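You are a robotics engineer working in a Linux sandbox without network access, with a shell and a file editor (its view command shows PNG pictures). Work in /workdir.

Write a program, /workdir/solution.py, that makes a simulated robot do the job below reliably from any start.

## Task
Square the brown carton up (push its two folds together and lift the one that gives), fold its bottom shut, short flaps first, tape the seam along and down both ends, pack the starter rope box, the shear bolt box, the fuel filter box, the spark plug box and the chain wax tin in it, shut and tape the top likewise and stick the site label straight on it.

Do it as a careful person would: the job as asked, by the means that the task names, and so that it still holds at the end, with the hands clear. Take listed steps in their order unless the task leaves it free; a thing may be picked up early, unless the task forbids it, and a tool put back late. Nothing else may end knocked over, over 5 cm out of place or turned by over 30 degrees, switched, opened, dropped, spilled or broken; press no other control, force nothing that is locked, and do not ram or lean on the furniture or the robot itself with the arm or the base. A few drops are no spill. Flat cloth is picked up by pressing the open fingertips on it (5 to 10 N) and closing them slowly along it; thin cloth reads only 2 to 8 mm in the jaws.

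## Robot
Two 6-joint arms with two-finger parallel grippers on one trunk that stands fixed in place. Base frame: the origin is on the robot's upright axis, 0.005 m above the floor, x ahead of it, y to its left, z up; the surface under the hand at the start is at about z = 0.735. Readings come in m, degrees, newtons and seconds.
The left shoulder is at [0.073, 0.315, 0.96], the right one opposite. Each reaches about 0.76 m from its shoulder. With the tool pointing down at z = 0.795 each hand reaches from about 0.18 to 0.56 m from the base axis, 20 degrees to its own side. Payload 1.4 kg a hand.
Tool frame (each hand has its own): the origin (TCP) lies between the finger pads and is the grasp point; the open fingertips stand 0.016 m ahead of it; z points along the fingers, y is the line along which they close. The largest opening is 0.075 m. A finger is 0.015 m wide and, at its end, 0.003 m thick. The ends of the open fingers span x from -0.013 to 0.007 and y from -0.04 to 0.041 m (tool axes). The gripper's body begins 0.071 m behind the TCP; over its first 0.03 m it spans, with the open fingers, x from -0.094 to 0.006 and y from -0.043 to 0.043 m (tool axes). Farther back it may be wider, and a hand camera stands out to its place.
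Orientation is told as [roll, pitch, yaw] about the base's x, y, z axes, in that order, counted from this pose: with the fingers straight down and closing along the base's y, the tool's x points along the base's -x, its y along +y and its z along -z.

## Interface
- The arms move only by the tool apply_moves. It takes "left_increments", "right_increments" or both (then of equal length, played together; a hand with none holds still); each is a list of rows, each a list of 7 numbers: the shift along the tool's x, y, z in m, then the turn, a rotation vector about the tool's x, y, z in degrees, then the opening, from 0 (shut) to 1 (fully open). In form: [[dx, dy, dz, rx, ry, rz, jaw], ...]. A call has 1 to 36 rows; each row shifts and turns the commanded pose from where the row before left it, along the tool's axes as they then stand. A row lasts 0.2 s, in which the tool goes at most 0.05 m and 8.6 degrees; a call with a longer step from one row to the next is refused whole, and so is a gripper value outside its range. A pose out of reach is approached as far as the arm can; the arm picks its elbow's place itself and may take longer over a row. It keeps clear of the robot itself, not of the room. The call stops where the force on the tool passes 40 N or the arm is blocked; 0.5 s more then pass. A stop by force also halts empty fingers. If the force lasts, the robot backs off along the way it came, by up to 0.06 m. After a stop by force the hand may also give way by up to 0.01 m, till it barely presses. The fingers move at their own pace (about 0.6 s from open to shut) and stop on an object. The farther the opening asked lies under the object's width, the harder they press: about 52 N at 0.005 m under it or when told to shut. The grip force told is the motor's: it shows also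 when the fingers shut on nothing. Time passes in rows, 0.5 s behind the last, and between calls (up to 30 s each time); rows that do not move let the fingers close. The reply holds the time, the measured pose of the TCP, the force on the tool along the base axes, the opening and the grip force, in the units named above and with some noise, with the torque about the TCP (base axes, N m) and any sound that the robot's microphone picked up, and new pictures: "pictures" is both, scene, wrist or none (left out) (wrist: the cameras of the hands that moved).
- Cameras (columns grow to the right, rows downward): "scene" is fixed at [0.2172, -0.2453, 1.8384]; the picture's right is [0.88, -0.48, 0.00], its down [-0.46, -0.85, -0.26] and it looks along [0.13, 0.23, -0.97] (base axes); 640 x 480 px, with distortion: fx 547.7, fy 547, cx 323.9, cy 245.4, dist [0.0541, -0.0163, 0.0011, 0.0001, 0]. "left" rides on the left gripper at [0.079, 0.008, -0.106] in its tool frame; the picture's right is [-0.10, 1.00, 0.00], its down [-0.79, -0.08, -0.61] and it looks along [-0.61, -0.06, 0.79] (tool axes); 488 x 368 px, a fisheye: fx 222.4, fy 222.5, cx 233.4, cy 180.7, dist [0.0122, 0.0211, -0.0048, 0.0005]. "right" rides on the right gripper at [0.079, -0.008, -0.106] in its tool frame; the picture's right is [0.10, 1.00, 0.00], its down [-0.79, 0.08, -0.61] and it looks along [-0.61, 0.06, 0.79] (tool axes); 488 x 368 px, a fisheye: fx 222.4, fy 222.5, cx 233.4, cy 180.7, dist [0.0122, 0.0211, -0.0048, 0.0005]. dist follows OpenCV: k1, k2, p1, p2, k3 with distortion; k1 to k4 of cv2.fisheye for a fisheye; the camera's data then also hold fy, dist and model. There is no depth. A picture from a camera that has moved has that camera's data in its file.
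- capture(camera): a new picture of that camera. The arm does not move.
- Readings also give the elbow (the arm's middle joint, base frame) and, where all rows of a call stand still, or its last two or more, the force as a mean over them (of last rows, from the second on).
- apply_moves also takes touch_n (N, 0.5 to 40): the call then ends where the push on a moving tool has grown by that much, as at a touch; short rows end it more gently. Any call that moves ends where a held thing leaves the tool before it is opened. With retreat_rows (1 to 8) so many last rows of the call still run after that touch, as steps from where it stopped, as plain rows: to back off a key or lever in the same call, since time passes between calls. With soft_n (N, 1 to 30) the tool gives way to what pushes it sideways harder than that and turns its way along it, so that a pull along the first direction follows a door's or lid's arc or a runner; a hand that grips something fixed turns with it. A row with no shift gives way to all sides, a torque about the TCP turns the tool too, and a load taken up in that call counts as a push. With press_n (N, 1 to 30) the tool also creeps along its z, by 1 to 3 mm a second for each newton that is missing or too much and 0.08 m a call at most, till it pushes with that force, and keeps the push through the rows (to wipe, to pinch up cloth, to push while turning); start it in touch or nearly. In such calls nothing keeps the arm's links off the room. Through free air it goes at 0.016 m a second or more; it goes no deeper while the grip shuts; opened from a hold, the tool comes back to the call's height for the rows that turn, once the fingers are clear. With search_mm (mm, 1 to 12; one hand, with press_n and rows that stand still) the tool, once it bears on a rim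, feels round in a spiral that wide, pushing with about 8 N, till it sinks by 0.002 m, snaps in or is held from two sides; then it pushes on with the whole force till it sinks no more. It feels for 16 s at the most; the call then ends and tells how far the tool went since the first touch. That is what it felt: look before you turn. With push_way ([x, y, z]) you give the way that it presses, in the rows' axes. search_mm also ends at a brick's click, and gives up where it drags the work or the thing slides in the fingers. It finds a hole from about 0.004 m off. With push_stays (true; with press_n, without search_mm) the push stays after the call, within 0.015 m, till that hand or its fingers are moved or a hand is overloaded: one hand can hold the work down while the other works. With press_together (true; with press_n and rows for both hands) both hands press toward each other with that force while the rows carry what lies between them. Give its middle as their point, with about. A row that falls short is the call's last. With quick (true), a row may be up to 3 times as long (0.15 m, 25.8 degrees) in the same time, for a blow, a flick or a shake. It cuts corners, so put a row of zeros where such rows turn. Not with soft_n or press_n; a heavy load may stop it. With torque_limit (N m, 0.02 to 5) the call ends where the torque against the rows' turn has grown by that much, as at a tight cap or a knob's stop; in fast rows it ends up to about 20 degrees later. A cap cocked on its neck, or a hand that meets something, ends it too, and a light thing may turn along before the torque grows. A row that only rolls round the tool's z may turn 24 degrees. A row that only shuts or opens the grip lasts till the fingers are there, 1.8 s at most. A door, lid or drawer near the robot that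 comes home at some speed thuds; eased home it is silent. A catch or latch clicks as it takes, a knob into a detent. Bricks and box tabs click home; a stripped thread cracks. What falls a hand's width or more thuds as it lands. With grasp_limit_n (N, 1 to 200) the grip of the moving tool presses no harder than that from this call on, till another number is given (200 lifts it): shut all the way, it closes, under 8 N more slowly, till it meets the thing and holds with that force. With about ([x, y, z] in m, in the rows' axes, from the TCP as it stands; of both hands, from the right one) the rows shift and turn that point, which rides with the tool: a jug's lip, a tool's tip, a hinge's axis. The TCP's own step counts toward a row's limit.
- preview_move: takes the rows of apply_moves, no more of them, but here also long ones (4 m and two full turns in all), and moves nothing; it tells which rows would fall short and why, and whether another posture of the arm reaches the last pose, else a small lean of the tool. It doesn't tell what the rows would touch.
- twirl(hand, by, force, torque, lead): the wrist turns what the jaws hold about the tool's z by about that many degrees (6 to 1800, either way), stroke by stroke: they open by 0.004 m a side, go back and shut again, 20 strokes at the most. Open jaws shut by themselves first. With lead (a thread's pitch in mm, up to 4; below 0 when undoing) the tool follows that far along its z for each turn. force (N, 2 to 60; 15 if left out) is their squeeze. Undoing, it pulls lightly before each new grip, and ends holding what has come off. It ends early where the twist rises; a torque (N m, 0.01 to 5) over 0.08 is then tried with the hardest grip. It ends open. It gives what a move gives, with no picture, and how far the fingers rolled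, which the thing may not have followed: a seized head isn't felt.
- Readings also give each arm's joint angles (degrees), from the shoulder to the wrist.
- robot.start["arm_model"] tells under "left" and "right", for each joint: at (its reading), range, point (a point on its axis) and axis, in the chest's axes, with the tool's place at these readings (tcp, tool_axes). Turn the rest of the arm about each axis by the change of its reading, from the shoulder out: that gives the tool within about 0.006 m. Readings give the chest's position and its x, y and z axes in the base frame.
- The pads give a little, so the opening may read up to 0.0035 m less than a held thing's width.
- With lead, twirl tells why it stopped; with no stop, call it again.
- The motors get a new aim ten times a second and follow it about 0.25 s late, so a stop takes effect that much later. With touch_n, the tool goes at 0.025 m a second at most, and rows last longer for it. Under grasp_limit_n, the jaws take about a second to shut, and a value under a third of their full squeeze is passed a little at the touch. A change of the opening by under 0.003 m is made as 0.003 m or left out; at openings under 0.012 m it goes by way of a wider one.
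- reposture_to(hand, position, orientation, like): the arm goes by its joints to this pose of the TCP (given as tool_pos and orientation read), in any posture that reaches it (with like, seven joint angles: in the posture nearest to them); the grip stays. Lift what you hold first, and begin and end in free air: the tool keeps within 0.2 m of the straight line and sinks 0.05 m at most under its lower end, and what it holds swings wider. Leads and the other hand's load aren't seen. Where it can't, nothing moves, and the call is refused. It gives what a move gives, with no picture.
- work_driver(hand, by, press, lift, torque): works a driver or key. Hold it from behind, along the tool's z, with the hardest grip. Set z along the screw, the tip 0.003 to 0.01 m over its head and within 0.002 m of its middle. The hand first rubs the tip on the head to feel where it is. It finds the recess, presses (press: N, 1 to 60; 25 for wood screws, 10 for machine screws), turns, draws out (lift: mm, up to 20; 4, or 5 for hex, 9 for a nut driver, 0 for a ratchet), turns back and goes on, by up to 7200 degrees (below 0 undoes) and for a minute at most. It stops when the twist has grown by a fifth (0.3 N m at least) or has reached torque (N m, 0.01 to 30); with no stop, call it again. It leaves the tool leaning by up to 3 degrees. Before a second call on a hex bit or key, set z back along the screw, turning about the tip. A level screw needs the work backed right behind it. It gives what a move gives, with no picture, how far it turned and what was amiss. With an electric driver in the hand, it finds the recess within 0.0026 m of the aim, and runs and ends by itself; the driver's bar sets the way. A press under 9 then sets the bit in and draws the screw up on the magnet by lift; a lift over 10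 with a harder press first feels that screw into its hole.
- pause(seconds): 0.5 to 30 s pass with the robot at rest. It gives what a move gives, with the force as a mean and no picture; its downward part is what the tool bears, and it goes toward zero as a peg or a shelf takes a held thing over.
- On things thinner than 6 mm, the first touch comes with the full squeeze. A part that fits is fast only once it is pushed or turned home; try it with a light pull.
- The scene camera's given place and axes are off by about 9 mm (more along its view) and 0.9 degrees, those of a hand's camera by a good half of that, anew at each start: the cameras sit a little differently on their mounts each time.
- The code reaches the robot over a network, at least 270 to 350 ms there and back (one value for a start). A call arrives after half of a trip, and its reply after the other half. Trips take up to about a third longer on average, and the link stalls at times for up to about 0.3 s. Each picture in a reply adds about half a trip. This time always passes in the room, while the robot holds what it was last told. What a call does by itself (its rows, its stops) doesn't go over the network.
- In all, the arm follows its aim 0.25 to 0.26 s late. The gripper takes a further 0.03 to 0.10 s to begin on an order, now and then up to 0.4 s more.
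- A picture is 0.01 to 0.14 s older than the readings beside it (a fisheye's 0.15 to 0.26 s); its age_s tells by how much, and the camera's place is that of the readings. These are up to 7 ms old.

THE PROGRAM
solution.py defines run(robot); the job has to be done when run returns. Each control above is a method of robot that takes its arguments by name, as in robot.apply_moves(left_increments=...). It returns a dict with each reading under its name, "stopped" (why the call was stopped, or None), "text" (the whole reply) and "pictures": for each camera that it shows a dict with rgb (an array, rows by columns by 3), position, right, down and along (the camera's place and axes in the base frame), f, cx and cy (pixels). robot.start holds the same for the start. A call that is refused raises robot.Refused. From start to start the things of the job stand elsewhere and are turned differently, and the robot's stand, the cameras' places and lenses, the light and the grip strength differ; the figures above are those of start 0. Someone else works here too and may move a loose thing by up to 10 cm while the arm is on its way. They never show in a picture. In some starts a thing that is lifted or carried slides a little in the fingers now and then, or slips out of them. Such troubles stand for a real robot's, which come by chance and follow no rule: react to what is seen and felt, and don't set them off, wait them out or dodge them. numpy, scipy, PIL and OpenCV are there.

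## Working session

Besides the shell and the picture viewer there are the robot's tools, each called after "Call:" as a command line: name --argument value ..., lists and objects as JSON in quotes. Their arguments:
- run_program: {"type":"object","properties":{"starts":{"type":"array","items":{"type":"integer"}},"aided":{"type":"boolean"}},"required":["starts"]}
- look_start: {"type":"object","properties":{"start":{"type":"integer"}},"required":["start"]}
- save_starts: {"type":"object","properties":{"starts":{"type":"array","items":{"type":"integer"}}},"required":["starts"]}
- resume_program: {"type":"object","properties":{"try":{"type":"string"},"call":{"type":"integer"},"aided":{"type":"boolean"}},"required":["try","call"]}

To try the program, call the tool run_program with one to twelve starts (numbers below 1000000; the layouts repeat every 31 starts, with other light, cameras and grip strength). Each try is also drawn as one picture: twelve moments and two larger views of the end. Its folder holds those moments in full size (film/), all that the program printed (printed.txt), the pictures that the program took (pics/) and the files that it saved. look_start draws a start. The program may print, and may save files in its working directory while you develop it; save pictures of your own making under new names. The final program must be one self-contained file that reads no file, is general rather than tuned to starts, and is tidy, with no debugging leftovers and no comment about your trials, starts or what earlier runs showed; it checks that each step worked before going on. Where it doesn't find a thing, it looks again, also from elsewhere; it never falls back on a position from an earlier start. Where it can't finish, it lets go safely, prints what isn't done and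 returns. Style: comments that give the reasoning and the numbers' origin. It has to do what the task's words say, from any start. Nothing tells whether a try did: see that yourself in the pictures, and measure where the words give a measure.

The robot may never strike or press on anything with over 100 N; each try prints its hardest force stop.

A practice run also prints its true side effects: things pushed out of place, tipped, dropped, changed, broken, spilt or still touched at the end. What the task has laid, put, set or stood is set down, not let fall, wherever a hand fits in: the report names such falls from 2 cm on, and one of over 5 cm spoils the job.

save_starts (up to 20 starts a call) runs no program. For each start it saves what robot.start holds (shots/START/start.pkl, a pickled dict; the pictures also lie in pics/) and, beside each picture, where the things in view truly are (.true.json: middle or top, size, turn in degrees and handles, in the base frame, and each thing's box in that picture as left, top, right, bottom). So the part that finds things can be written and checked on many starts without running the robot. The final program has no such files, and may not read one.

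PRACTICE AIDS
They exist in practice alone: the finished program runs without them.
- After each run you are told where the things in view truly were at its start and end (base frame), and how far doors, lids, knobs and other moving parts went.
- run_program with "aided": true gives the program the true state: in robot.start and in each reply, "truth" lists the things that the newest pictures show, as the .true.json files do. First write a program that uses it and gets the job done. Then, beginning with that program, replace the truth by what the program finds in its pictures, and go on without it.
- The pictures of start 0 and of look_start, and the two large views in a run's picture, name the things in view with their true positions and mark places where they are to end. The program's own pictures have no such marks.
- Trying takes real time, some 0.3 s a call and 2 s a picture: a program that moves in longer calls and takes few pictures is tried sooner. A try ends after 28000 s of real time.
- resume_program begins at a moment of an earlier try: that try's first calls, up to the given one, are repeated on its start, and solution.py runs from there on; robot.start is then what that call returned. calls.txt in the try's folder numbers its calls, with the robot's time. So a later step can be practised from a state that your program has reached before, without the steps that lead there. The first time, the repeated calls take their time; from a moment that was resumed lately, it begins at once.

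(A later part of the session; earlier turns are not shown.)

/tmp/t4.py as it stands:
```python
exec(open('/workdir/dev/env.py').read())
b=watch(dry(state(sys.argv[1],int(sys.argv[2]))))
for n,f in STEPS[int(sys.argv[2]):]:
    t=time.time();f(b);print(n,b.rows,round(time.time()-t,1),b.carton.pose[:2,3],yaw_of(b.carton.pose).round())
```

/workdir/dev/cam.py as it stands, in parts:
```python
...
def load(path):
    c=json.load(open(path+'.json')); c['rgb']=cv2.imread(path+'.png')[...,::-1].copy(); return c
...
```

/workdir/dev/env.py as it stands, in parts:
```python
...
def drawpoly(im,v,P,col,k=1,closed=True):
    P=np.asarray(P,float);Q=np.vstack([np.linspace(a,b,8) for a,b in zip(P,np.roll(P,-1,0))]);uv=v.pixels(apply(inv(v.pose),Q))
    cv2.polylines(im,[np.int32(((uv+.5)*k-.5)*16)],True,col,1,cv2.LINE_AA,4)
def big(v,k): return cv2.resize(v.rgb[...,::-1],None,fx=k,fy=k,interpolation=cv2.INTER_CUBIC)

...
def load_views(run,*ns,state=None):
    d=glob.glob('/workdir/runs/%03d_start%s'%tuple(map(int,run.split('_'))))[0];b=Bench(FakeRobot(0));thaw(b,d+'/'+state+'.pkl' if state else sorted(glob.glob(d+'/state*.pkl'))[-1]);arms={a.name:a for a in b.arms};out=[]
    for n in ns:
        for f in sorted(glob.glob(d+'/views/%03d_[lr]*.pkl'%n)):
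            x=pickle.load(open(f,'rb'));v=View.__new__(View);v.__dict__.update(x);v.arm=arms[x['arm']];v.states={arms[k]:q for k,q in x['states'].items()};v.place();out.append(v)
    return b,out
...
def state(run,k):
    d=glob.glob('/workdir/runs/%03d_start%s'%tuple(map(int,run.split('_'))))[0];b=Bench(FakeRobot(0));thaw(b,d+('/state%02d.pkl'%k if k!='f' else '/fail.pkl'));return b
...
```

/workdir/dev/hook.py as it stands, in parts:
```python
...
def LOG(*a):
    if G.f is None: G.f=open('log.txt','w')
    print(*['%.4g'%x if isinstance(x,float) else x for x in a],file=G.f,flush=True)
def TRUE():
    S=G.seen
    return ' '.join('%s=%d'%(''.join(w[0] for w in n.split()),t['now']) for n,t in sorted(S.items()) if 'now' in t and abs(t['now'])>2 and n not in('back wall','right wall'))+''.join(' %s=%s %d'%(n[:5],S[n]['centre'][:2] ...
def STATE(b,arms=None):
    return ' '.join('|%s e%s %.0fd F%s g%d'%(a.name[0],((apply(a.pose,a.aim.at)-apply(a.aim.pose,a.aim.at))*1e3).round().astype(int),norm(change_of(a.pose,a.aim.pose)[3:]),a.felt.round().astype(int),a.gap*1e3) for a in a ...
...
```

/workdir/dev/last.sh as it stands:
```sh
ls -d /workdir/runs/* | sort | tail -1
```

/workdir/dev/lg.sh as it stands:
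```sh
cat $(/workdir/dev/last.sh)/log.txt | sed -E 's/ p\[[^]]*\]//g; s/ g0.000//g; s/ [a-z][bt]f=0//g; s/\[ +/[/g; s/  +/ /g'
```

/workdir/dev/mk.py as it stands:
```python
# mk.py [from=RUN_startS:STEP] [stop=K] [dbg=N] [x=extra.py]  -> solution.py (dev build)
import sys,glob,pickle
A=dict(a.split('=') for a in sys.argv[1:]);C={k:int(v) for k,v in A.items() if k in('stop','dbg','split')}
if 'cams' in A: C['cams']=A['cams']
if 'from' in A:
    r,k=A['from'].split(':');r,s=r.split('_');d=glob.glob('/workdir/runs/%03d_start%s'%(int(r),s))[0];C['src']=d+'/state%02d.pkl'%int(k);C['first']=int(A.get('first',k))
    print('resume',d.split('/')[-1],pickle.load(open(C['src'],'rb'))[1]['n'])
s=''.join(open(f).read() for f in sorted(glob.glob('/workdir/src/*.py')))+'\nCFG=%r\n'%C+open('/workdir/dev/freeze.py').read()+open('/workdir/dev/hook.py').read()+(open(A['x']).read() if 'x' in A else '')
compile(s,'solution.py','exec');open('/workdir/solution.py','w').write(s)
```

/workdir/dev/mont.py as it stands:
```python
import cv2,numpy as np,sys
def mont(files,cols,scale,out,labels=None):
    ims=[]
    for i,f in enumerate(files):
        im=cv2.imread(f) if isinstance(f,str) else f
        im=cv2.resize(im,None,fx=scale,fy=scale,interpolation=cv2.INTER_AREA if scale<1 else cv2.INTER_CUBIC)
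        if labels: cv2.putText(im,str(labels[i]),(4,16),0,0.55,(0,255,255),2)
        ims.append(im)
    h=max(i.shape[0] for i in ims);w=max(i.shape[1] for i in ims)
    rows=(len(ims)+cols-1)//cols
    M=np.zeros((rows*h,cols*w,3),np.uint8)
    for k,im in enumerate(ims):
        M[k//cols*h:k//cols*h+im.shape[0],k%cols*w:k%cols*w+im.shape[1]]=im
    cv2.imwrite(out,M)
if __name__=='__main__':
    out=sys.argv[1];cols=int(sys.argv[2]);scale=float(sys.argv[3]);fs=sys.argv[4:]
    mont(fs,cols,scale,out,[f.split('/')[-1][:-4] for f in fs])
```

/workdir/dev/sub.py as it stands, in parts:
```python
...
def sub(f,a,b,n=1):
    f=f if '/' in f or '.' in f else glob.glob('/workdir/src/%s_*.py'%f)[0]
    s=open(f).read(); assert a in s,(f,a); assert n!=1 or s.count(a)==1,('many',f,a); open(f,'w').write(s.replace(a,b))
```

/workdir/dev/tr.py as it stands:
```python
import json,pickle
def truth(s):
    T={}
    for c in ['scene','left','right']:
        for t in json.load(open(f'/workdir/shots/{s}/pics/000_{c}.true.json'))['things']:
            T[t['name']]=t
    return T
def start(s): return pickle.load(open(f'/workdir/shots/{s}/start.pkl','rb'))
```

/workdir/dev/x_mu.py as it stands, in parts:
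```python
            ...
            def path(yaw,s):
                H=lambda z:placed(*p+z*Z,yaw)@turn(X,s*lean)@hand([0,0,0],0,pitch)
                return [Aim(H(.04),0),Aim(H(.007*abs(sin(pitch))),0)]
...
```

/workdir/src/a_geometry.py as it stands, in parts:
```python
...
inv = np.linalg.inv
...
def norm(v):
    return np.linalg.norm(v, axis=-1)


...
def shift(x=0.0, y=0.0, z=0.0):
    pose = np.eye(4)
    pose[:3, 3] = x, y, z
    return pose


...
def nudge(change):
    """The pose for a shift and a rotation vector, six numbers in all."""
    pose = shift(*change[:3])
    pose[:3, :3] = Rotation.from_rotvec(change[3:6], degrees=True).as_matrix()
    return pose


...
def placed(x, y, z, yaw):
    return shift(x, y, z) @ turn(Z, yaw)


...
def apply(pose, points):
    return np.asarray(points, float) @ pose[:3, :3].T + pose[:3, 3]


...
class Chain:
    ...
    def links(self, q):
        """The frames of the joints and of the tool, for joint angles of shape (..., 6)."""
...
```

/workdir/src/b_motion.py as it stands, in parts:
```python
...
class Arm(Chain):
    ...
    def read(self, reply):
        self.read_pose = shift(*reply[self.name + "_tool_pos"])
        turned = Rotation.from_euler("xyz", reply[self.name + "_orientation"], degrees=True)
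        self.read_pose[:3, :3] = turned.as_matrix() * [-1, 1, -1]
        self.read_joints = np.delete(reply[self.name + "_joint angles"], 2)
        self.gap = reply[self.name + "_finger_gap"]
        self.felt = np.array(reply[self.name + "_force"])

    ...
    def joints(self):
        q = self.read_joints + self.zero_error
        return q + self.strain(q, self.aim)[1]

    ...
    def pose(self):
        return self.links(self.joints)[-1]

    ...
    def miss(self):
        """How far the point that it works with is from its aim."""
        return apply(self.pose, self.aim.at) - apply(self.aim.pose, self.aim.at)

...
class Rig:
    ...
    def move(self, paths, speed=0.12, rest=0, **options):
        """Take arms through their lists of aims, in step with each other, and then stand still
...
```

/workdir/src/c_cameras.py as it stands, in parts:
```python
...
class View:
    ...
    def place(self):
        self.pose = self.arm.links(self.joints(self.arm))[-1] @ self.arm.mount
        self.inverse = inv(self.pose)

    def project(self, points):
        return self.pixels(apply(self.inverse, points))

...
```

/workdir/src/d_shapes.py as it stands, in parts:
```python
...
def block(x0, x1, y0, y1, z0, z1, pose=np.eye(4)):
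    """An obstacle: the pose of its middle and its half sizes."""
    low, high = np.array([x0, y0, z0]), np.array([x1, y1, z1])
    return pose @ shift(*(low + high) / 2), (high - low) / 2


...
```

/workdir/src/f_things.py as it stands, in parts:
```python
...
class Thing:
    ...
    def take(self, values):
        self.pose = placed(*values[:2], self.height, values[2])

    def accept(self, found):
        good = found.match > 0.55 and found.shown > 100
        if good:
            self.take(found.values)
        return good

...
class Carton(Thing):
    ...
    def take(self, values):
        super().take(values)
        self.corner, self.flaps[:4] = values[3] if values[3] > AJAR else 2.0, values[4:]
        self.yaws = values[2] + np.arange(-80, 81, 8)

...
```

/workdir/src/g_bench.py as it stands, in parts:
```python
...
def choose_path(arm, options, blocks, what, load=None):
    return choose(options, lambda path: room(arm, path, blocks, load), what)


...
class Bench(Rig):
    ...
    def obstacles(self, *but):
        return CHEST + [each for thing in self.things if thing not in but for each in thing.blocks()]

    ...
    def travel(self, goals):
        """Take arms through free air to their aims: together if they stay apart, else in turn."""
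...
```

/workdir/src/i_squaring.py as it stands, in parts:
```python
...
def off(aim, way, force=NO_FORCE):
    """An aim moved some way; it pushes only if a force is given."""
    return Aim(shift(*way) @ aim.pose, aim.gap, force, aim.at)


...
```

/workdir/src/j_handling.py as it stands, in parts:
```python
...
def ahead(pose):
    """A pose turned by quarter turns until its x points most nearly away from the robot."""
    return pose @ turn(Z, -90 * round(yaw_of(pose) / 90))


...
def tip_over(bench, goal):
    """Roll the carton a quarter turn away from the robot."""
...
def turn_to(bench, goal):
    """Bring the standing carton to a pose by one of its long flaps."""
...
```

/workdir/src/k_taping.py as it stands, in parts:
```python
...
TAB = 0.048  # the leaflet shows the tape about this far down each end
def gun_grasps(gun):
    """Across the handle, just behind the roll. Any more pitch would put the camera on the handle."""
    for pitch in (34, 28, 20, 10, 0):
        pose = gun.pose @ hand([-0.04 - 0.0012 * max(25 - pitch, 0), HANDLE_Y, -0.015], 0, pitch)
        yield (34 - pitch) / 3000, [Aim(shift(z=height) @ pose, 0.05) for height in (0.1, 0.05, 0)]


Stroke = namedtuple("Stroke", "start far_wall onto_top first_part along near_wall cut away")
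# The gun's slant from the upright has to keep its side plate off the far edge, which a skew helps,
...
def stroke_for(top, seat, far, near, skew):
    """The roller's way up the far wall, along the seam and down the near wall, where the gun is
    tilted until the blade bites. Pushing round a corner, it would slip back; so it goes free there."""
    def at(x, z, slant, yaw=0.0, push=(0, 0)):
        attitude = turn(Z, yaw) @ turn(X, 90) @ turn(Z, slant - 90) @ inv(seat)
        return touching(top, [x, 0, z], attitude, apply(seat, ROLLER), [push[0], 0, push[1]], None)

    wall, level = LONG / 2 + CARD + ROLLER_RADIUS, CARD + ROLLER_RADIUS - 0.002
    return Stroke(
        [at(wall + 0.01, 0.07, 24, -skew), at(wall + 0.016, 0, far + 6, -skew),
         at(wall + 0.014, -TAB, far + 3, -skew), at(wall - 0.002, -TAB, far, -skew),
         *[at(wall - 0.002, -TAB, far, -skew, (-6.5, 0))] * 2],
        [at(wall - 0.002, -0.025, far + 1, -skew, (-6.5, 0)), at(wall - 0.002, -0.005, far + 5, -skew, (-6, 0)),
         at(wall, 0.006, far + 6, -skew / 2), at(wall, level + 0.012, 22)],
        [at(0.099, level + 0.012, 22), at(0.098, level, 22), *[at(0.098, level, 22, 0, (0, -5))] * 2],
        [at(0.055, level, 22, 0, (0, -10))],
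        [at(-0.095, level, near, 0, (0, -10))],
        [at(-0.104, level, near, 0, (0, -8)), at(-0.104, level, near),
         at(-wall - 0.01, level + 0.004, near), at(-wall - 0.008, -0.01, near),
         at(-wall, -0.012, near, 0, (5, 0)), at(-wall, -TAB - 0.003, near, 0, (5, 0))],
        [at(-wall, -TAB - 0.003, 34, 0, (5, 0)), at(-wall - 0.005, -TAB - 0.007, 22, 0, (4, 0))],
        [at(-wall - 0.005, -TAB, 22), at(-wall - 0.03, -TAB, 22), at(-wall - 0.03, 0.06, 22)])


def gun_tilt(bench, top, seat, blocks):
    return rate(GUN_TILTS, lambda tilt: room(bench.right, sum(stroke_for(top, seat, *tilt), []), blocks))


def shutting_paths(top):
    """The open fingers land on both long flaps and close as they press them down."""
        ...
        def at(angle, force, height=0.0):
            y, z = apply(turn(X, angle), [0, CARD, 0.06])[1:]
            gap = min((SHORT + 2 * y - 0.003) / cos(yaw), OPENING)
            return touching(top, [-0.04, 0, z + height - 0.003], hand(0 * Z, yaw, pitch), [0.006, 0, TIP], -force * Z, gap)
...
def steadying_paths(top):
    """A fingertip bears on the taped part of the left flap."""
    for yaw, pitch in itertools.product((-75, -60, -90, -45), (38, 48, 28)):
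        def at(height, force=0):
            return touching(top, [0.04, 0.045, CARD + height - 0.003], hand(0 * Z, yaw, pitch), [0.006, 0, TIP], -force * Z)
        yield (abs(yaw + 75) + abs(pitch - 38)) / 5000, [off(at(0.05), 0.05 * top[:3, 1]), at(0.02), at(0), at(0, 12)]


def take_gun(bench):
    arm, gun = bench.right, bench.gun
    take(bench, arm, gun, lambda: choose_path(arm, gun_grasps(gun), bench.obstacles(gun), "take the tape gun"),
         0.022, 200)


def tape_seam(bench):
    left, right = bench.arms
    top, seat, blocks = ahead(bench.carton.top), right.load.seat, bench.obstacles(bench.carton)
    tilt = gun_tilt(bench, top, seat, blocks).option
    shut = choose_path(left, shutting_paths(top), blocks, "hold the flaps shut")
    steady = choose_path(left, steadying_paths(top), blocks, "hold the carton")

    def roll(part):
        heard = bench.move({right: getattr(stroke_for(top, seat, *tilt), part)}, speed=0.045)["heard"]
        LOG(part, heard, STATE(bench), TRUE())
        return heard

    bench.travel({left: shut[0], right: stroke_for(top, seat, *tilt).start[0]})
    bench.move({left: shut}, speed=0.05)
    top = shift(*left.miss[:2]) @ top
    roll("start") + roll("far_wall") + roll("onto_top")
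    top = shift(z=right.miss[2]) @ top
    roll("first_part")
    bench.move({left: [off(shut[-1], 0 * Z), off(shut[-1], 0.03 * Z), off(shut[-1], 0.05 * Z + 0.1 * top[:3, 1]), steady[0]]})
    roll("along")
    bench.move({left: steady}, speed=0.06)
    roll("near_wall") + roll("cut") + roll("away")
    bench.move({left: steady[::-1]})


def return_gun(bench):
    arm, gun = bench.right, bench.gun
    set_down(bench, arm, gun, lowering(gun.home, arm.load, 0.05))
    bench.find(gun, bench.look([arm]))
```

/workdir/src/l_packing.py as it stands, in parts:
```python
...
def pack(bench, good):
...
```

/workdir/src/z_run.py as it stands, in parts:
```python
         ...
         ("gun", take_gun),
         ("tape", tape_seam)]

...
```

```bash
cd /workdir && cat src/e_sight.py; ls; ls tries | tail -12; nproc
```

```text
# ---------------------------------------------------------------- finding things in pictures

# Colours with the table taken as neutral grey of brightness 1: the hue and how far it may be off,
# the least and greatest saturation, and the least brightness.
COLOURS = {"card": (31, 7, 0.25, 0.6, 0.35), "tape": (29, 9, 0.55, 1, 0.35),
           "blue": (220, 20, 0.22, 1, 0.6), "red": (0, 11, 0.28, 1, 0.5),
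           "green": (124, 30, 0.22, 1, 0.4), "yellow": (47, 8, 0.36, 1, 0.6),
           "orange": (20, 7, 0.36, 1, 0.6), "gun": (14, 24, 0.45, 1, 0.45),
           "white": (0, 360, -1, 0.16, 1.3), "table": (0, 360, -1, 0.09, 0.62)}


def ramp(value, width):
    return np.clip(value / width, -1, 1)


def sample(image, pixels):
    """An image's values at pixels of any shape; zero outside."""
    grid = np.float32(pixels).reshape(len(pixels), -1, 2)
    values = cv2.remap(image, grid, None, cv2.INTER_LINEAR)
    return values.reshape(pixels.shape[:-1] + image.shape[2:])


def rims(faces, count=6):
    """Points round each face, close enough together for a fisheye's bent lines."""
    shares = (np.arange(count) / count)[:, None]
    points = faces[:, :, None] + (np.roll(faces, -1, 1) - faces)[:, :, None] * shares
    return points.reshape(len(faces), -1, 3)


def silhouette(view, faces):
    mask = np.zeros(view.rgb.shape[:2], np.uint8)
    points = apply(view.inverse, rims(faces))
    for outline in view.pixels(points[points[..., 2].max(1) > 0]):
        cv2.fillPoly(mask, [np.int32(outline * 16)], 1, shift=4)
    return mask


def unhidden(view):
    """1 where a picture shows the room, 0 where it shows the robot or the lens's rim."""
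    rows, columns = view.rgb.shape[:2]
    hidden = np.uint8(norm(np.dstack(np.meshgrid(range(columns), range(rows))) - view.centre)
                      > 1.08 * view.focal[0])
    for arm, (_, gap) in view.states.items():
        frames = arm.links(view.joints(arm))
        wedge = np.array([[a[i - 1], a[i], b[i], b[i - 1]] for a, b in zip(FINGER, FINGER[1:])
                          for i in range(4)]) + gap / 2 * Y
        hidden |= silhouette(view, apply(frames[-1], np.vstack([wedge, wedge * [1, -1, 1], PALM])))
        balls = moved(view.inverse, body_balls(frames))
        for ball in balls[(balls[:, 3] > 0.01) & (balls[:, 2] > balls[:, 3])]:
            size = view.focal[0] * np.arcsin(ball[3] / norm(ball[:3]))
            cv2.circle(hidden, np.int32(view.pixels(ball[:3])).tolist(), int(size), 1, -1)
    return 1 - cv2.dilate(hidden, np.ones((9, 9)))


def balance(views):
    """Learn the table's colour in one camera: the bluish grey among all that is seen at its height."""
    ground = np.mgrid[0.3:0.62:0.01, -0.45:0.45:0.01, 0:1].reshape(3, -1).T
    shown = np.vstack([sample(view.rgb * unhidden(view)[..., None], view.project(ground))
                       for view in views]).astype(float)
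    shown = shown[shown.min(1) > 50]
    warmth = (shown[:, 0] - shown[:, 2]) / shown.sum(1)
    low, high = np.percentile(warmth, [8, 40])
    return np.median(shown[(warmth > low) & (warmth < high)], axis=0)


def evidence(view, colour):
    """For each pixel: 1 if it has the colour, -1 if not, 0 if that can't be told."""
    if not view.maps:
        view.maps["hsv"] = cv2.cvtColor(np.float32(view.rgb / view.arm.grey), cv2.COLOR_RGB2HSV)
        view.maps["unhidden"] = unhidden(view)
    if colour not in view.maps:
        hue, saturation, value = np.moveaxis(view.maps["hsv"], -1, 0)
        middle, off, least, most, bright = COLOURS[colour]
        found = np.min([ramp(off - np.abs(wrap(hue - middle)), 3), ramp(value - bright, 0.15),
                        ramp(saturation - least, 0.1)], axis=0)
        pale = ramp(most + 0.04 * (most == 1) - saturation, 0.04)
        # What is too deep a brown for card may be tape on it as well as the roll beside it.
        found = np.minimum(found, np.maximum(pale, 0) if colour == "card" else pale)
        # Closing wipes out print and slits.
        found = cv2.morphologyEx(np.float32(found), cv2.MORPH_CLOSE, np.ones((5, 5)))
        view.maps[colour] = found * view.maps["unhidden"]
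    return view.maps[colour]


CELL = 0.005
GROUND = np.dstack(np.mgrid[0.05:0.95:CELL, -0.85:0.85:CELL])


def from_above(views, colour, height):
    """What the views say of a colour on a level plane; only what lies in it shows alike in all."""
    plane = np.dstack([GROUND, np.full(GROUND.shape[:2], height)])
    said = np.array([sample(evidence(view, colour), view.project(plane))
                     / norm(plane - view.pose[:3, 3]) ** 2 for view in views])
    return np.float32(said.sum(0) / (np.abs(said).sum(0) + 0.3))


def likely_places(plan, faces, yaws):
    """(score, x, y, yaw) for each yaw, best first: where the faces, seen from above, lie on the
    colour and have none of it round them."""
    reach = int(norm(faces[..., :2]).max() / CELL) + 4
    places = []
    for yaw in yaws:
        inside = np.zeros((2 * reach + 1,) * 2, np.float32)
        for face in apply(turn(Z, yaw), faces):
            cv2.fillPoly(inside, [np.int32((face[:, 1::-1] / CELL + reach) * 16)], 1, shift=4)
        around = cv2.dilate(inside, np.ones((7, 7))) - inside
        score = cv2.filter2D(plan, -1, inside / inside.sum() - around / around.sum(),
                             borderType=cv2.BORDER_CONSTANT) / 2
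        places.append((score.max(), *GROUND.reshape(-1, 2)[score.argmax()], yaw))
    return sorted(places, reverse=True)


def outline_misses(view, colour, faces, reach):
    """Along a model's outline: which of its rim points show, their outward normals and lengths in
    the picture, and how far out (in pixels; nan if nowhere near) the colour ends there."""
    ends = view.project(rims(faces, 12))
    middles = ends[:, 1::2].reshape(-1, 2)
    along = (np.roll(ends[:, ::2], -1, 1) - ends[:, ::2]).reshape(-1, 2)
    normals = unit(along[:, ::-1] * [1, -1])
    mask, found = np.float32(silhouette(view, faces)), evidence(view, colour)
    sides = sample(mask, middles - 1.5 * normals) - sample(mask, middles + 1.5 * normals)
    shows = np.flatnonzero((np.abs(sides) > 0.6) & (sample(view.maps["unhidden"], middles) > 0))
    if not len(shows):
        return shows, np.zeros((0, 2)), np.zeros(0), np.zeros(0)
    normals = normals[shows] * np.sign(sides[shows, None])
    steps = np.arange(-reach - 3, reach + 3.1, 0.5)
    profile = sample(found, middles[shows, None] + steps[:, None] * normals[:, None])
    runs = cv2.blur(profile, (5, 1))
    inner, outer = runs[:, 3:-9], -runs[:, 9:-3]
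    edge = (inner + outer) * (np.minimum(inner, outer) > 0.25)
    best = (edge * (1 - 0.25 * (steps[6:-6] / max(reach, 8)) ** 2)).argmax(1)
    misses = np.where(edge.max(1) > 0, steps[6:-6][best], np.nan)
    return shows, normals, np.minimum(norm(along[shows]), 25), misses


Fit = namedtuple("Fit", "values match shown doubt")
# How far from the outline, in pixels, the edges are sought in each round of a fit.
FROM_AFAR = (30, 25, 20, 14, 10, 7, 5, 4, 3, 3)


def fit(views, model, values, doubt, reaches=FROM_AFAR[3:]):
    """Adjust a model's values until its outlines lie on the colours' edges in all the views.

    model(values) gives {colour: faces}. match is the share of the outline that lies within two
    pixels of an edge, shown the outline's length in pixels, doubt what is left of the first doubt.
    """
    first, doubt = np.array(values, float), np.array(doubt, float)
    values = first.copy()
    for reach in reaches:
        parts = model(values)
        varied = [model(values + change) for change in np.diag(doubt * 1e-3)]
        normal, slope = np.eye(len(values)), (first - values) / doubt
        matched = shown = 0.0
        for colour, faces in parts.items():
            points = np.array([rims(each[colour], 12)[:, 1::2].reshape(-1, 3)
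                               for each in [parts] + varied])
            for view in views:
                shows, normals, lengths, misses = outline_misses(view, colour, faces, max(reach, 6))
                pixels = view.project(points[:, shows])
                effect = ((pixels[1:] - pixels[0]) * normals).sum(-1) / 1e-3
                # About every 20 pixels of outline count as one measurement good to a pixel; close
                # by, where a pixel is under 1.5 mm, that is the unit instead.
                size = np.maximum(0.0015 * view.focal[0] / norm(points[0, shows] - view.pose[:3, 3]), 1)
                lengths = lengths / size
                weights = np.nan_to_num(lengths / 20 / (size ** 2 + (2.5 * misses / reach) ** 2))
                normal += effect * weights @ effect.T
                slope += effect @ (weights * np.nan_to_num(misses))
                matched += lengths[np.abs(misses) <= 2 * size].sum()
                shown += lengths.sum()
        values += np.linalg.solve(normal, slope) * doubt
    return Fit(values, matched / max(shown, 1), shown, np.sqrt(np.diag(inv(normal))) * doubt)
dev
pics
runs
shots
solution.py
src
start0
v
2ls: cannot access 'tries': No such file or directory
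```

```bash
cd /workdir && cat dev/sub.py dev/freeze.py && cat dev/x_b.py | head -30; python3 - <<'E'
import sys;sys.path.insert(0,'dev')
from sub import sub
sub('f','''    def accept(self, found):
        good = found.match > 0.55 and found.shown > 100
''','''    def accept(self, found):
        """Take a fit's values if it is good; less will do if it only confirms what was believed."""
        stayed = self.pose is not None and norm(found.values[:2] - self.pose[:2, 3]) < 0.012
        good = found.match > (0.4 if stayed else 0.55) and found.shown > 100
''')
sub('k','"start far_wall onto_top first_part along near_wall cut away"','"start far_wall onto_top first_part along round_edge near_wall cut away"')
sub('k','''at(-wall - 0.008, -0.01, near),
         at(-wall, -0.012, near, 0, (5, 0)), at(-wall, -TAB - 0.003, near, 0, (5, 0))],''','''at(-wall - 0.01, -0.018, near),
         *[at(-wall, -0.018, near, 0, (2, 0))] * 2],
        [at(-wall, -0.012, near, 0, (4.5, 0)), at(-wall, -TAB - 0.003, near, 0, (5, 0))],''')
s=open('src/k_taping.py').read()
i=s.index('def take_gun');
s=s[:i]+'''def take_gun(bench):
    arm, gun = bench.right, bench.gun

    def plan():
        gun.home = gun.pose
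        return choose_path(arm, gun_grasps(gun), bench.obstacles(gun), "take the tape gun")

    take(bench, arm, gun, plan, 0.022, 200)


def tape_seam(bench):
    left, right = bench.arms
    carton = bench.carton
    top, seat, blocks = ahead(carton.top), right.load.seat, bench.obstacles(carton)
    tilt = gun_tilt(bench, top, seat, blocks).option
    shut = choose_path(left, shutting_paths(top), blocks, "hold the flaps shut")
    steady = choose_path(left, steadying_paths(top), blocks, "hold the carton")

    def roll(*parts, feel=0 * Z):
        """Do parts of the stroke. Where they end against the carton, that tells its place."""
        nonlocal top
        stroke = stroke_for(top, seat, *tilt)
        reply = bench.move({right: [aim for part in parts for aim in getattr(stroke, part)]}, speed=0.045)
        LOG(parts, reply["heard"], STATE(bench), TRUE())
        top = top @ shift(*feel * (right.miss @ top[:3, :3]))
        return reply["heard"]

    bench.travel({left: shut[0], right: stroke_for(top, seat, *tilt).start[0]})
    bench.move({left: shut}, speed=0.05)
    top = shift(*left.miss[:2]) @ top
    roll("start", feel=X)
    roll("far_wall")
    roll("onto_top", feel=Z)
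    roll("first_part")
    bench.move({left: [off(shut[-1], 0 * Z), off(shut[-1], 0.03 * Z), off(shut[-1], 0.05 * Z + 0.1 * top[:3, 1]), steady[0]]})
    roll("along")
    bench.move({left: steady}, speed=0.06)
    roll("round_edge", feel=X)
    roll("near_wall")
    roll("cut", "away")
    bench.move({left: steady[::-1]})
    carton.flaps[:4], carton.taped = 90, True


'''+s[s.index('def return_gun'):]
open('src/k_taping.py','w').write(s)
sub('z','''("tape", tape_seam)]''','''("tape", tape_seam),
         ("gun back", return_gun),
         ("flip1", lambda b: tip_over(b, placed(.42, -.105, 0, 2))),
         ("flip2", lambda b: tip_over(b, placed(.40, -.11, 0, 2))),
         ("turn", lambda b: turn_to(b, placed(.31, -.02, 0, -85))),
         *[("pack", lambda b, k=k: pack(b, b.goods[k])) for k in range(5)],
         ]''')
h=open('dev/hook.py').read()
E
python3 - <<'E'
exec(open('/workdir/dev/env.py').read())
b=state('69_20',8);print(hasattr(b.gun,'home'));print(state('67_20',7).gun.pose)
E
```

```text
import glob
def sub(f,a,b,n=1):
    f=f if '/' in f or '.' in f else glob.glob('/workdir/src/%s_*.py'%f)[0]
    s=open(f).read(); assert a in s,(f,a); assert n!=1 or s.count(a)==1,('many',f,a); open(f,'w').write(s.replace(a,b))
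import pickle,io,time,os,glob
def _pack(x,b):
    if isinstance(x,Thing): return ('@thing',b.things.index(x))
    if isinstance(x,Arm): return ('@arm',b.arms.index(x))
    if isinstance(x,(Aim,Load)): return ('@'+type(x).__name__,tuple(_pack(y,b) if isinstance(y,Thing) else y for y in x))
    if isinstance(x,list): return [_pack(y,b) for y in x]
    return x
def _unpack(x,b):
    if isinstance(x,list): return [_unpack(y,b) for y in x]
    if isinstance(x,tuple) and len(x)==2 and isinstance(x[0],str) and x[0][0]=='@':
        return b.things[x[1]] if x[0]=='@thing' else b.arms[x[1]] if x[0]=='@arm' else Aim(*x[1]) if x[0]=='@Aim' else Load(b.gun if x[1][0] else None,*x[1]) if len(x[1])==5 else Load(_unpack(x[1][0],b),*x[1][1:])
    return x
def freeze(b,f,**more):
    pickle.dump(([{k:_pack(v,b) for k,v in o.__dict__.items() if k!='robot' and not callable(v)} for o in [b]+b.arms+b.things],more),open(f,'wb'))
def thaw(b,f):
    S,more=pickle.load(open(f,'rb'))
    for o,d in zip([b]+b.arms+b.things,S): o.__dict__.update({k:_unpack(v,b) for k,v in d.items() if k not in('faces','boxes','colour','middle','weight','centre') and (isinstance(o,Carton) or k!='yaws')})
    return more
def extra(b):
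    left,right=b.arms;seat=right.load.seat
    top, blocks = ahead(b.carton.top), b.obstacles(b.carton)
    stroke = choose_path(right, stroke_paths(top, right.load.seat), blocks, "tape the seam")
    shut = choose_path(left, shutting_paths(top), blocks, "hold the flaps shut")
    b.travel({left: shut[0], right: stroke[0]})
    b.move({left: shut}, speed=0.05);DBG('shut')
    top=shift(*left.miss[:2])@top;wall=.126
    def at(x, z, slant, push=(0, 0), yaw=0.0):
            attitude = turn(Z, yaw) @ turn(X, 90) @ turn(Z, slant - 90) @ inv(seat)
            return touching(top, [x, 0, z], attitude, apply(seat, ROLLER), [push[0], 0, push[1]], None)
    def go(*P):
        b.move({right:[at(*p) for p in P]},speed=.05);DBG(P[-1]);LOG(right.joints_for(right.aim.pose)[1])
    s=-9
    go((wall+.015,0,18,(0,0),s),(wall+.012,-.048,16,(0,0),s),(wall,-.048,13,(0,0),s))
    for f in (3,6): go((wall,-.048,13,(-f,0),s))
    for z,a in ((-.038,13),(-.028,14),(-.018,16),(-.008,18)): go((wall,z,a,(-6,0),s))
    go((wall,.004,20,(0,0),s/2),(wall,.026,22))
False
[[ 0.995 -0.101  0.     0.419]
 [ 0.101  0.995  0.    -0.384]
 [ 0.     0.     1.     0.029]
 [ 0.     0.     0.     1.   ]]
```

```bash
cd /workdir && cat >> dev/env.py <<'E'
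def TRUE(*a): return ""
class G: n=0;seen={}
_dry0=dry
def dry(b,**k):
    global gauge
    gauge=lambda *a:None
    return _dry0(b,**k)
E
python3 /tmp/t4.py 69_20 7; python3 dev/mk.py from=69_20:7 dbg=0
```

```text
gun 45 0.1 [ 0.431 -0.104] -176.0
   arms apart [10  9 46 27]
tape 303 0.5 [ 0.431 -0.104] -176.0
gun back 354 0.2 [ 0.431 -0.104] -176.0
flip1 458 0.5 [ 0.42  -0.105] 2.0
flip2 558 0.5 [ 0.4  -0.11] -178.0
turn 644 0.2 [ 0.31 -0.02] 95.0
   arms apart [15 29 58 66 70]
   arms apart [70 70 70 66 58 29 15]
pack 833 1.6 [ 0.31 -0.02] 95.0
   arms apart [14 30 50 55 57]
   arms apart [57 57 57 55 50 30 14]
pack 974 1.0 [ 0.31 -0.02] 95.0
   arms apart [14 29 44 49 52]
   arms apart [52 52 52 49 44 29 14]
pack 1108 1.0 [ 0.31 -0.02] 95.0
   arms apart [15 30 23 36 41]
   arms apart [41 41 41 36 23 30 15]
pack 1269 1.6 [ 0.31 -0.02] 95.0
pack 1423 3.6 [ 0.31 -0.02] 95.0
resume 069_start20 89
```

```bash
cd /workdir && python3 - <<'E'
import sys;sys.path.insert(0,'dev')
from sub import sub
sub('l','[block(-0.17, 0.17, -0.15, 0.15, 0, 1, carton.pose)]','[block(-0.2, 0.2, -0.18, 0.18, 0, 1, carton.pose)]')
E
python3 /tmp/t4.py 69_20 7 | tail -12; python3 dev/mk.py from=69_20:7 dbg=0
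```

```text
   arms apart [70 70 70 66 58 29 15]
pack 833 1.6 [ 0.31 -0.02] 95.0
   arms apart [14 30 50 55 57]
   arms apart [57 57 57 55 50 30 14]
pack 974 1.0 [ 0.31 -0.02] 95.0
   arms apart [14 29 44 49 52]
   arms apart [52 52 52 49 44 29 14]
pack 1108 0.9 [ 0.31 -0.02] 95.0
   arms apart [15 30 23 36 41]
   arms apart [41 41 41 36 23 30 15]
pack 1269 1.5 [ 0.31 -0.02] 95.0
pack 1423 3.5 [ 0.31 -0.02] 95.0
resume 069_start20 89
```

Call:
resume_program --try "069_start20" --call 89 --aided true

```text
start 20: the program ran to its end; ended at 427 s after 56 calls; force stops 0; side effects: sp rope is still touched; picture: runs/075_start20/film.png
truly, at the start (base frame, m): brown carton middle [0.407, -0.016, 0.738], turned -91.0 degrees; starter rope box middle [0.445, 0.27, 0.748], turned 92.0 degrees; brown carton inside top [0.363, -0.015, 0.815], turned -91.0 degrees; shear bolt box middle [0.314, 0.344, 0.751], turned -160.0 degrees; fuel filter box middle [0.381, 0.162, 0.755], turned -12.0 degrees; spark plug box middle [0.392, 0.389, 0.749], turned 100.0 degrees; chain wax tin middle [0.289, -0.526, 0.754], turned -5.0 degrees; site label middle [0.517, 0.196, 0.811], turned -91.0 degrees; brown carton back bottom flap middle [0.315, -0.164, 0.747], turned to 0.0 degrees (shut 90.0, open 0.0); brown carton front bottom flap middle [0.319, -0.014, 0.738], turned to 0.0 degrees (shut 90.0, open 0.0); brown carton back wall middle [0.404, -0.166, 0.747], turned to 178.0 degrees (shut 90.0, open 0.0); brown carton left bottom flap middle [0.323, 0.021, 0.744], turned to 0.0 degrees (shut 90.0, open 0.0); brown carton left wall middle [0.408, 0.019, 0.744], turned to 2.0 degrees (shut 90.0, open 0.0); brown carton back top flap middle [0.493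, -0.168, 0.747], turned to 0.0 degrees (shut 90.0, open 0.0); brown carton front top flap middle [0.496, -0.018, 0.738], turned to 0.0 degrees (shut 90.0, open 0.0); brown carton left top flap middle [0.493, 0.017, 0.744], turned to 0.0 degrees (shut 90.0, open 0.0)
truly, at the end (base frame, m): brown carton middle [0.389, -0.021, 0.789], turned -85.0 degrees; starter rope box middle [0.317, -0.027, 0.959], turned -84.0 degrees; brown carton inside top [0.313, -0.029, 0.744], turned -85.0 degrees; shear bolt box middle [0.314, 0.344, 0.751], turned -160.0 degrees; fuel filter box middle [0.496, 0.388, 0.755], turned 12.0 degrees; spark plug box middle [0.392, 0.389, 0.749], turned 100.0 degrees; chain wax tin middle [0.289, -0.526, 0.754], turned -5.0 degrees; site label middle [0.517, 0.196, 0.811], turned -91.0 degrees; brown carton front top flap middle [0.389, -0.021, 0.877], turned to -0.7 degrees (shut 90.0, open 0.0); brown carton back top flap middle [0.236, -0.032, 0.877], turned to 0.5 degrees (shut 90.0, open 0.0); brown carton right top flap middle [0.323, -0.138, 0.874], turned to -0.0 degrees (shut 90.0, open 0.0); brown carton left top flap middle [0.302, 0.084, 0.874], turned to 0.6 degrees (shut 90.0, open 0.0); brown carton back wall middle [0.236, -0.032, 0.789], turned to 88.8 degrees (shut 90.0, open 0.0); brown carton right wall middle [0.323, -0.138, 0.789], turned to 91.2 degrees (shut 90.0, open 0.0); brown carton left wall middle [0.302, 0.085, 0.789], turned to 91.2 degrees (shut 90.0, open 0.0); brown carton front bottom flap middle [0.351, -0.025, 0.738], turned to 90.5 degrees (shut 90.0, open 0.0)
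truly, parts that move: brown carton back bottom flap turns from 90 (shut) to 0 (open) degrees: 0 at the start, 0 to 90.6 on the way, 90.5 at the end; brown carton front bottom flap turns from 90 (shut) to 0 (open) degrees: 0 at the start, -0.4 to 90.6 on the way, 90.5 at the end; brown carton back wall turns from 90 (shut) to 0 (open) degrees: 178 at the start, 88.8 to 178 on the way, 88.8 at the end; brown carton left bottom flap turns from 90 (shut) to 0 (open) degrees: 0 at the start, 0 to 96.1 on the way, 94.7 at the end; brown carton left wall turns from 90 (shut) to 0 (open) degrees: 2 at the start, 2 to 91.2 on the way, 91.2 at the end; brown carton back top flap turns from 90 (shut) to 0 (open) degrees: 0 at the start, -0.1 to 0.5 on the way, 0.5 at the end; brown carton front top flap turns from 90 (shut) to 0 (open) degrees: 0 at the start, -0.7 to 2 on the way, -0.7 at the end; brown carton left top flap turns from 90 (shut) to 0 (open) degrees: 0 at the start, 0 to 0.6 on the way, 0.6 at the end
FAIL 'NoneType' object is not subscriptable
```

```bash
cd /workdir && sh dev/lg.sh
```

```text
== 7 gun #89 t=0
 fit #91 tape gun [0.42 -0.385] [6] m0.85 699 d[1 -1 0] 
== 8 tape #94 t=247
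('start',) rip |l e[0 -3 0] 1d F[1 1 18] g35 |r e[-1 2 0] 0d F[6 0 -3] g21 bbf=90 fbf=90 lbf=95 lw=91 rbf=94 brown=[0.426, -0.029] -177
('far_wall',) rip |l e[0 -3 0] 1d F[2 0 17] g35 |r e[-3 1 -2] 1d F[-8 2 -9] g21 bbf=90 fbf=90 lbf=95 lw=91 rbf=94 brown=[0.425, -0.029] -177
('onto_top',) rip |l e[0 -3 0] 1d F[1 -1 18] g35 |r e[-3 2 -2] 1d F[-2 1 0] g21 bbf=90 fbf=90 lbf=96 lw=91 rbf=94 brown=[0.425, -0.028] -177
('first_part',) rip |l e[0 -3 -1] 1d F[2 -1 18] g35 |r e[12 -2 2] 2d F[5 0 7] g21 bbf=90 fbf=90 lbf=96 lw=91 rbf=94 brown=[0.425, -0.028] -177
('along',) rip, rip, rip, rip |l e[0 -3 2] 0d F[-3 1 -2] g0 |r e[4 -4 0] 1d F[3 -1 7] g21 bbf=90 fbf=90 lbf=96 lw=91 rbf=94 brown=[0.425, -0.028] -177
('round_edge',) rip |l e[-3 0 -1] 1d F[1 0 13] g0 |r e[-3 -1 -4] 1d F[-4 2 -5] g21 bbf=90 fbf=90 lbf=96 lw=91 rbf=94 brown=[0.425, -0.029] -177
('near_wall',) rip |l e[-1 0 -1] 1d F[0 0 12] g0 |r e[2 2 7] 1d F[-4 -3 -1] g21 bbf=90 fbf=90 lbf=96 lw=91 rbf=94 brown=[0.426, -0.03] -175
('cut', 'away') snap |l e[1 1 -1] 1d F[1 1 13] g0 |r e[-4 2 -2] 1d F[-2 1 -7] g21 bbf=90 fbf=90 lbf=96 lw=91 rbf=94 brown=[0.429, -0.029] -175
== 9 gun back #107 t=301
 fit #111 tape gun [0.422 -0.383] [6] m0.78 521 d[4 1 0] 
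== 10 flip1 #111 t=314
 fit #113 carton [0.434 -0.116] [-168 87 90 90 90 90] m0.67 972 d[3 -13 8] bbf=90 fbf=90 lbf=96 rbf=94 brown=[0.429, -0.03] -175
 fit #115 carton [0.431 -0.101] [-178 95 90 90 90 90] m0.80 944 d[-3 15 -10] bbf=90 fbf=90 lbf=96 rbf=94 brown=[0.429, -0.03] -175
 fit #117 carton [0.433 -0.109] [-173 90 90 90 90 90] m0.75 904 d[3 -8 5] bbf=90 fbf=90 lbf=96 rbf=94 brown=[0.429, -0.03] -175
 fit #121 carton [0.415 -0.116] [8 90 90 90 90 90] m0.81 1444 d[-5 -11 6] bbf=90 fbf=90 rbf=94 brown=[0.41, -0.039] 98
== 11 flip2 #121 t=347
 fit #123 carton [0.415 -0.116] [8 91 90 90 90 90] m0.58 950 d[0 0 0] bbf=90 fbf=90 rbf=94 brown=[0.41, -0.039] 98
 fit #127 carton [0.391 -0.108] [-177 89 3 0 0 2] m0.85 1556 d[-9 2 1] bbf=90 fbf=90 lbf=94 lw=91 brown=[0.392, -0.034] 3
== 12 turn #127 t=371
 fit #130 carton [0.386 -0.109] [-177 91 3 0 4 2] m0.80 336 d[-5 -1 0] fbf=90 lw=91 brown=[0.392, -0.034] 3
gap left 0.0026
 fit #134 carton [0.308 -0.028] [96 90 1 2 3 4] m0.75 958 d[3 -7 0] fbf=90 lw=91 brown=[0.389, -0.021] -85
== 13 pack #134 t=393
 fit #138 starter rope box [0.438 0.271] [92] m0.89 367 d[-1 0 0] 
 gauge #144 starter rope box [2.917 2.18 -11.123] 0.7297 303.1 [1.014 1.327 3.383]
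 fit #144 carton [0.306 -0.029] [96 89 0 2 3 4] m0.66 727 d[-2 0 0] lw=91 rbf=93 brown=[0.389, -0.021] -85
Traceback (most recent call last):
 File "solution.py", line 1962, in run
 LOG('== %d %s #%d t=%.0f'%(k,name,G.n,G.t));step(b)
 ~~~~^^^
 File "solution.py", line 1869, in <lambda>
 *[("pack", lambda b, k=k: pack(b, b.goods[k])) for k in range(5)],
 ~~~~^^^^^^^^^^^^^^^
 File "solution.py", line 1843, in pack
 set_down(bench, arm, good, best_for(arm.load).option)
 ~~~~~~~~^^^^^^^^^^^^^^^^^^^^^^^^^^^^^^^^^^^^^^^^^^^^^
 File "solution.py", line 1345, in set_down
 bench.travel({arm: Aim(path[0].pose)})
 ~~~~^^^
TypeError: 'NoneType' object is not subscriptable

 > fail #145 t=426 |l e[2 0 7] 1d F[0 1 0] g53 |r e[-2 1 -3] 0d F[1 1 2] g0 fbf=90 lw=91 brown=[0.389, -0.021] -85
```

```bash
cd /workdir && cat dev/vw.py dev/ov.py; python3 dev/vw.py 75_20 113,121,127,144 0 lr 488 1
```

```text
# vw.py RUN_start first last [cams=lrs] [size] [zoom]: pictures by call number (l,r wrist; s scene)
import sys;exec(open('/workdir/dev/env.py').read());import cam
a=sys.argv;ims=[];lab=[];cams=a[4] if len(a)>4 else 'lr';S=int(a[5]) if len(a)>5 else 380;zoom=float(a[6]) if len(a)>6 else 1
for run in a[1].split(','):
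  d=glob.glob('/workdir/runs/%03d_start%s'%tuple(map(int,run.split('_'))))[0];fs=sorted(glob.glob(d+'/views/*.pkl'));last=int(fs[-1].split('/')[-1][:3])
  ns=[int(x) for x in a[2].split(',')] if ',' in a[2] else range(int(a[2])%(last+1),int(a[3])%(last+1)+1)
  b=Bench(FakeRobot(0));thaw(b,sorted(glob.glob(d+'/state*.pkl'))[-1]);P=np.r_[(b.carton.pose[:2,3] if b.carton.pose is not None else [.42,0]),.82]
  for f in fs:
    n,c=os.path.basename(f)[:-4].split('_')
    if int(n) not in ns or c[0] not in cams: continue
    x=pickle.load(open(f,'rb'));im=np.ascontiguousarray(x['rgb'][...,::-1])
    if c=='scene':
        R=np.array([x['right'],x['down'],x['along']]);pr=lambda P:(lambda p:p[:2]/p[2]*x['f']+[x['cx'],x['cy']])(R@(P-x['position']));w=.33/zoom
        im=cv2.warpAffine(im,cv2.getAffineTransform(np.float32([pr(P),pr(P-w*Y),pr(P+w*X)]),np.float32([[S/2,S*.375],[S,S*.375],[S/2,-S*.125]])),(S,int(S*.75)),flags=cv2.INTER_CUBIC)
    else:
        im=cv2.getRectSubPix(im,(int(488/zoom),int(368/zoom)),(243.5-20*(zoom>1),183.5-20*(zoom>1)));im=cv2.resize(im[::-1,::-1],(S,int(S*.75)),interpolation=cv2.INTER_AREA if S*zoom<488 else cv2.INTER_CUBIC)
    ims.append(im);lab.append(n+c[0])
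mont(ims,min(len(ims),max(1,1560//S)//len(cams)*len(cams)),1,'/workdir/v/a.png',lab)
# ov.py RUN_start state n1,n2,.. [l|r] [size] [zoomwidth px]: overlay of gun/carton model, centred on the roller
import sys;exec(open('/workdir/dev/env.py').read())
a=sys.argv;b,V=load_views(a[1],*map(int,a[3].split(',')),state='state'+a[2] if a[2]!='f' else 'fail');c=a[4] if len(a)>4 else 'l';S=int(a[5]) if len(a)>5 else 380;W=int(a[6]) if len(a)>6 else 240
ims=[];lab=[]
for v in V:
    if v.arm.name[0] not in c: continue
    k=S/W;im=big(v,k);P=b.carton.top[:3,3]
    if b.right.load.seat is not None:
        g=b.right.links(v.joints(b.right))[-1]@b.right.load.seat;P=apply(g,ROLLER*.7)
        for z in(-.025,.025):
            for cx,cy,r in ((*ROLLER[:2],.012),(.039,.0075,.054)): drawpoly(im,v,apply(g,np.c_[circle(cx,cy,r,24),np.full(24,z)]),(255,255,0),k)
    if len(a)<=7: drawpoly(im,v,apply(b.carton.top,sheet(-.114,.114,-.079,.079,0)[0]),(255,0,255),k)
    u=np.clip(v.project(P),W/2,np.maximum(np.array([488,368])-W/2,W/2))*k
    ims.append(cv2.getRectSubPix(im,(S,S),tuple(map(float,u)))[::-1,::-1].copy());lab.append('%d%s'%(v.n,v.arm.name[0]))
mont(ims,min(len(ims),1560//S),1,'/workdir/v/a.png',lab)
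```

View /workdir/v/a.png

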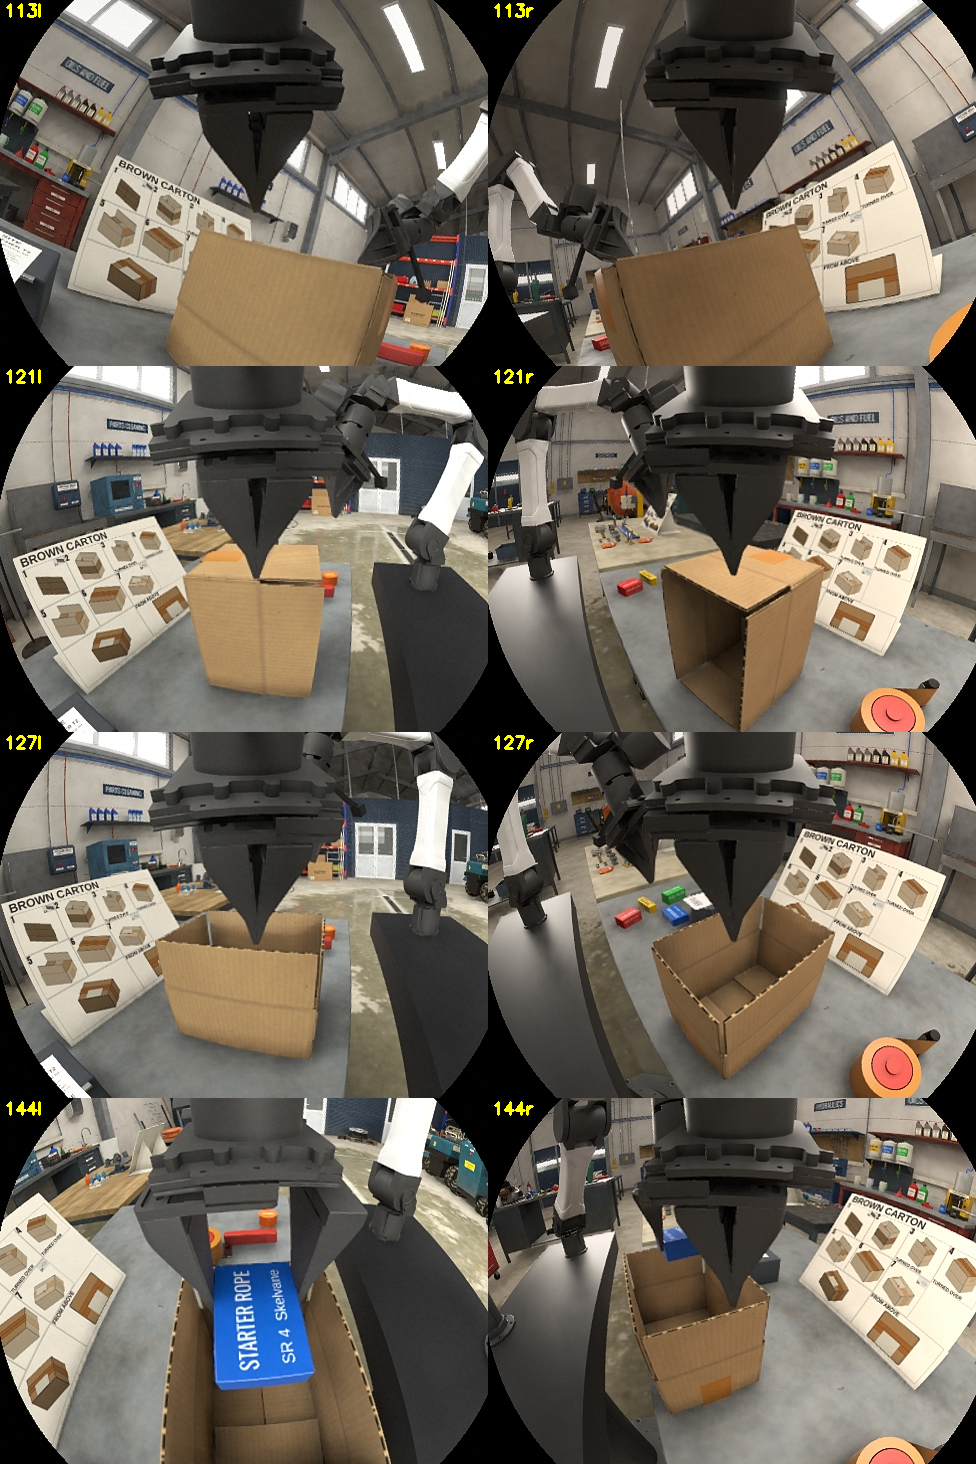

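```bash
cd /workdir && cat > /tmp/g1.py <<'E'
exec(open('/workdir/dev/env.py').read())
b,V=load_views('75_20',144,state='fail');g=b.goods[0];ims=[]
tool=b.left.links(V[0].joints(b.left))[-1]
s1=b.left.load.seat;s0=inv(nudge([.0029,0,.0022,0,-11.1,0]))@s1
print(s0,s1)
for v in V:
    k=4 if v.arm is b.right else 2;im=big(v,k)
    for s,c in((s0,(0,255,0)),(s1,(255,0,255))):
        for f in apply(tool@s,g.faces): drawpoly(im,v,f,c,k)
    u=v.project(apply(tool@s0,[0,0,.01]))*k
    ims.append(cv2.getRectSubPix(im,(480,480),tuple(map(float,u)))[::-1,::-1].copy())
mont(ims,2,1,'/workdir/v/a.png',['l','r'])
print(pickle.load(open('runs/075_start20/fail.pkl','rb'))[1]['truth']['starter rope box'])
E
python3 /tmp/g1.py
```

```text
[[-0.996  0.006 -0.089  0.017]
 [ 0.005  1.     0.005 -0.003]
 [ 0.089  0.005 -0.996  0.02 ]
 [ 0.     0.     0.     1.   ]] [[-0.995  0.005  0.104  0.016]
 [ 0.005  1.     0.005 -0.003]
 [-0.104  0.006 -0.995  0.026]
 [ 0.     0.     0.     1.   ]]
{'name': 'starter rope box', 'centre': [0.317, -0.027, 0.959], 'size': [0.08, 0.054, 0.024], 'yaw': -84.0, 'tilt': 8, 'foot_top_z': [0.941, 0.977]}
```

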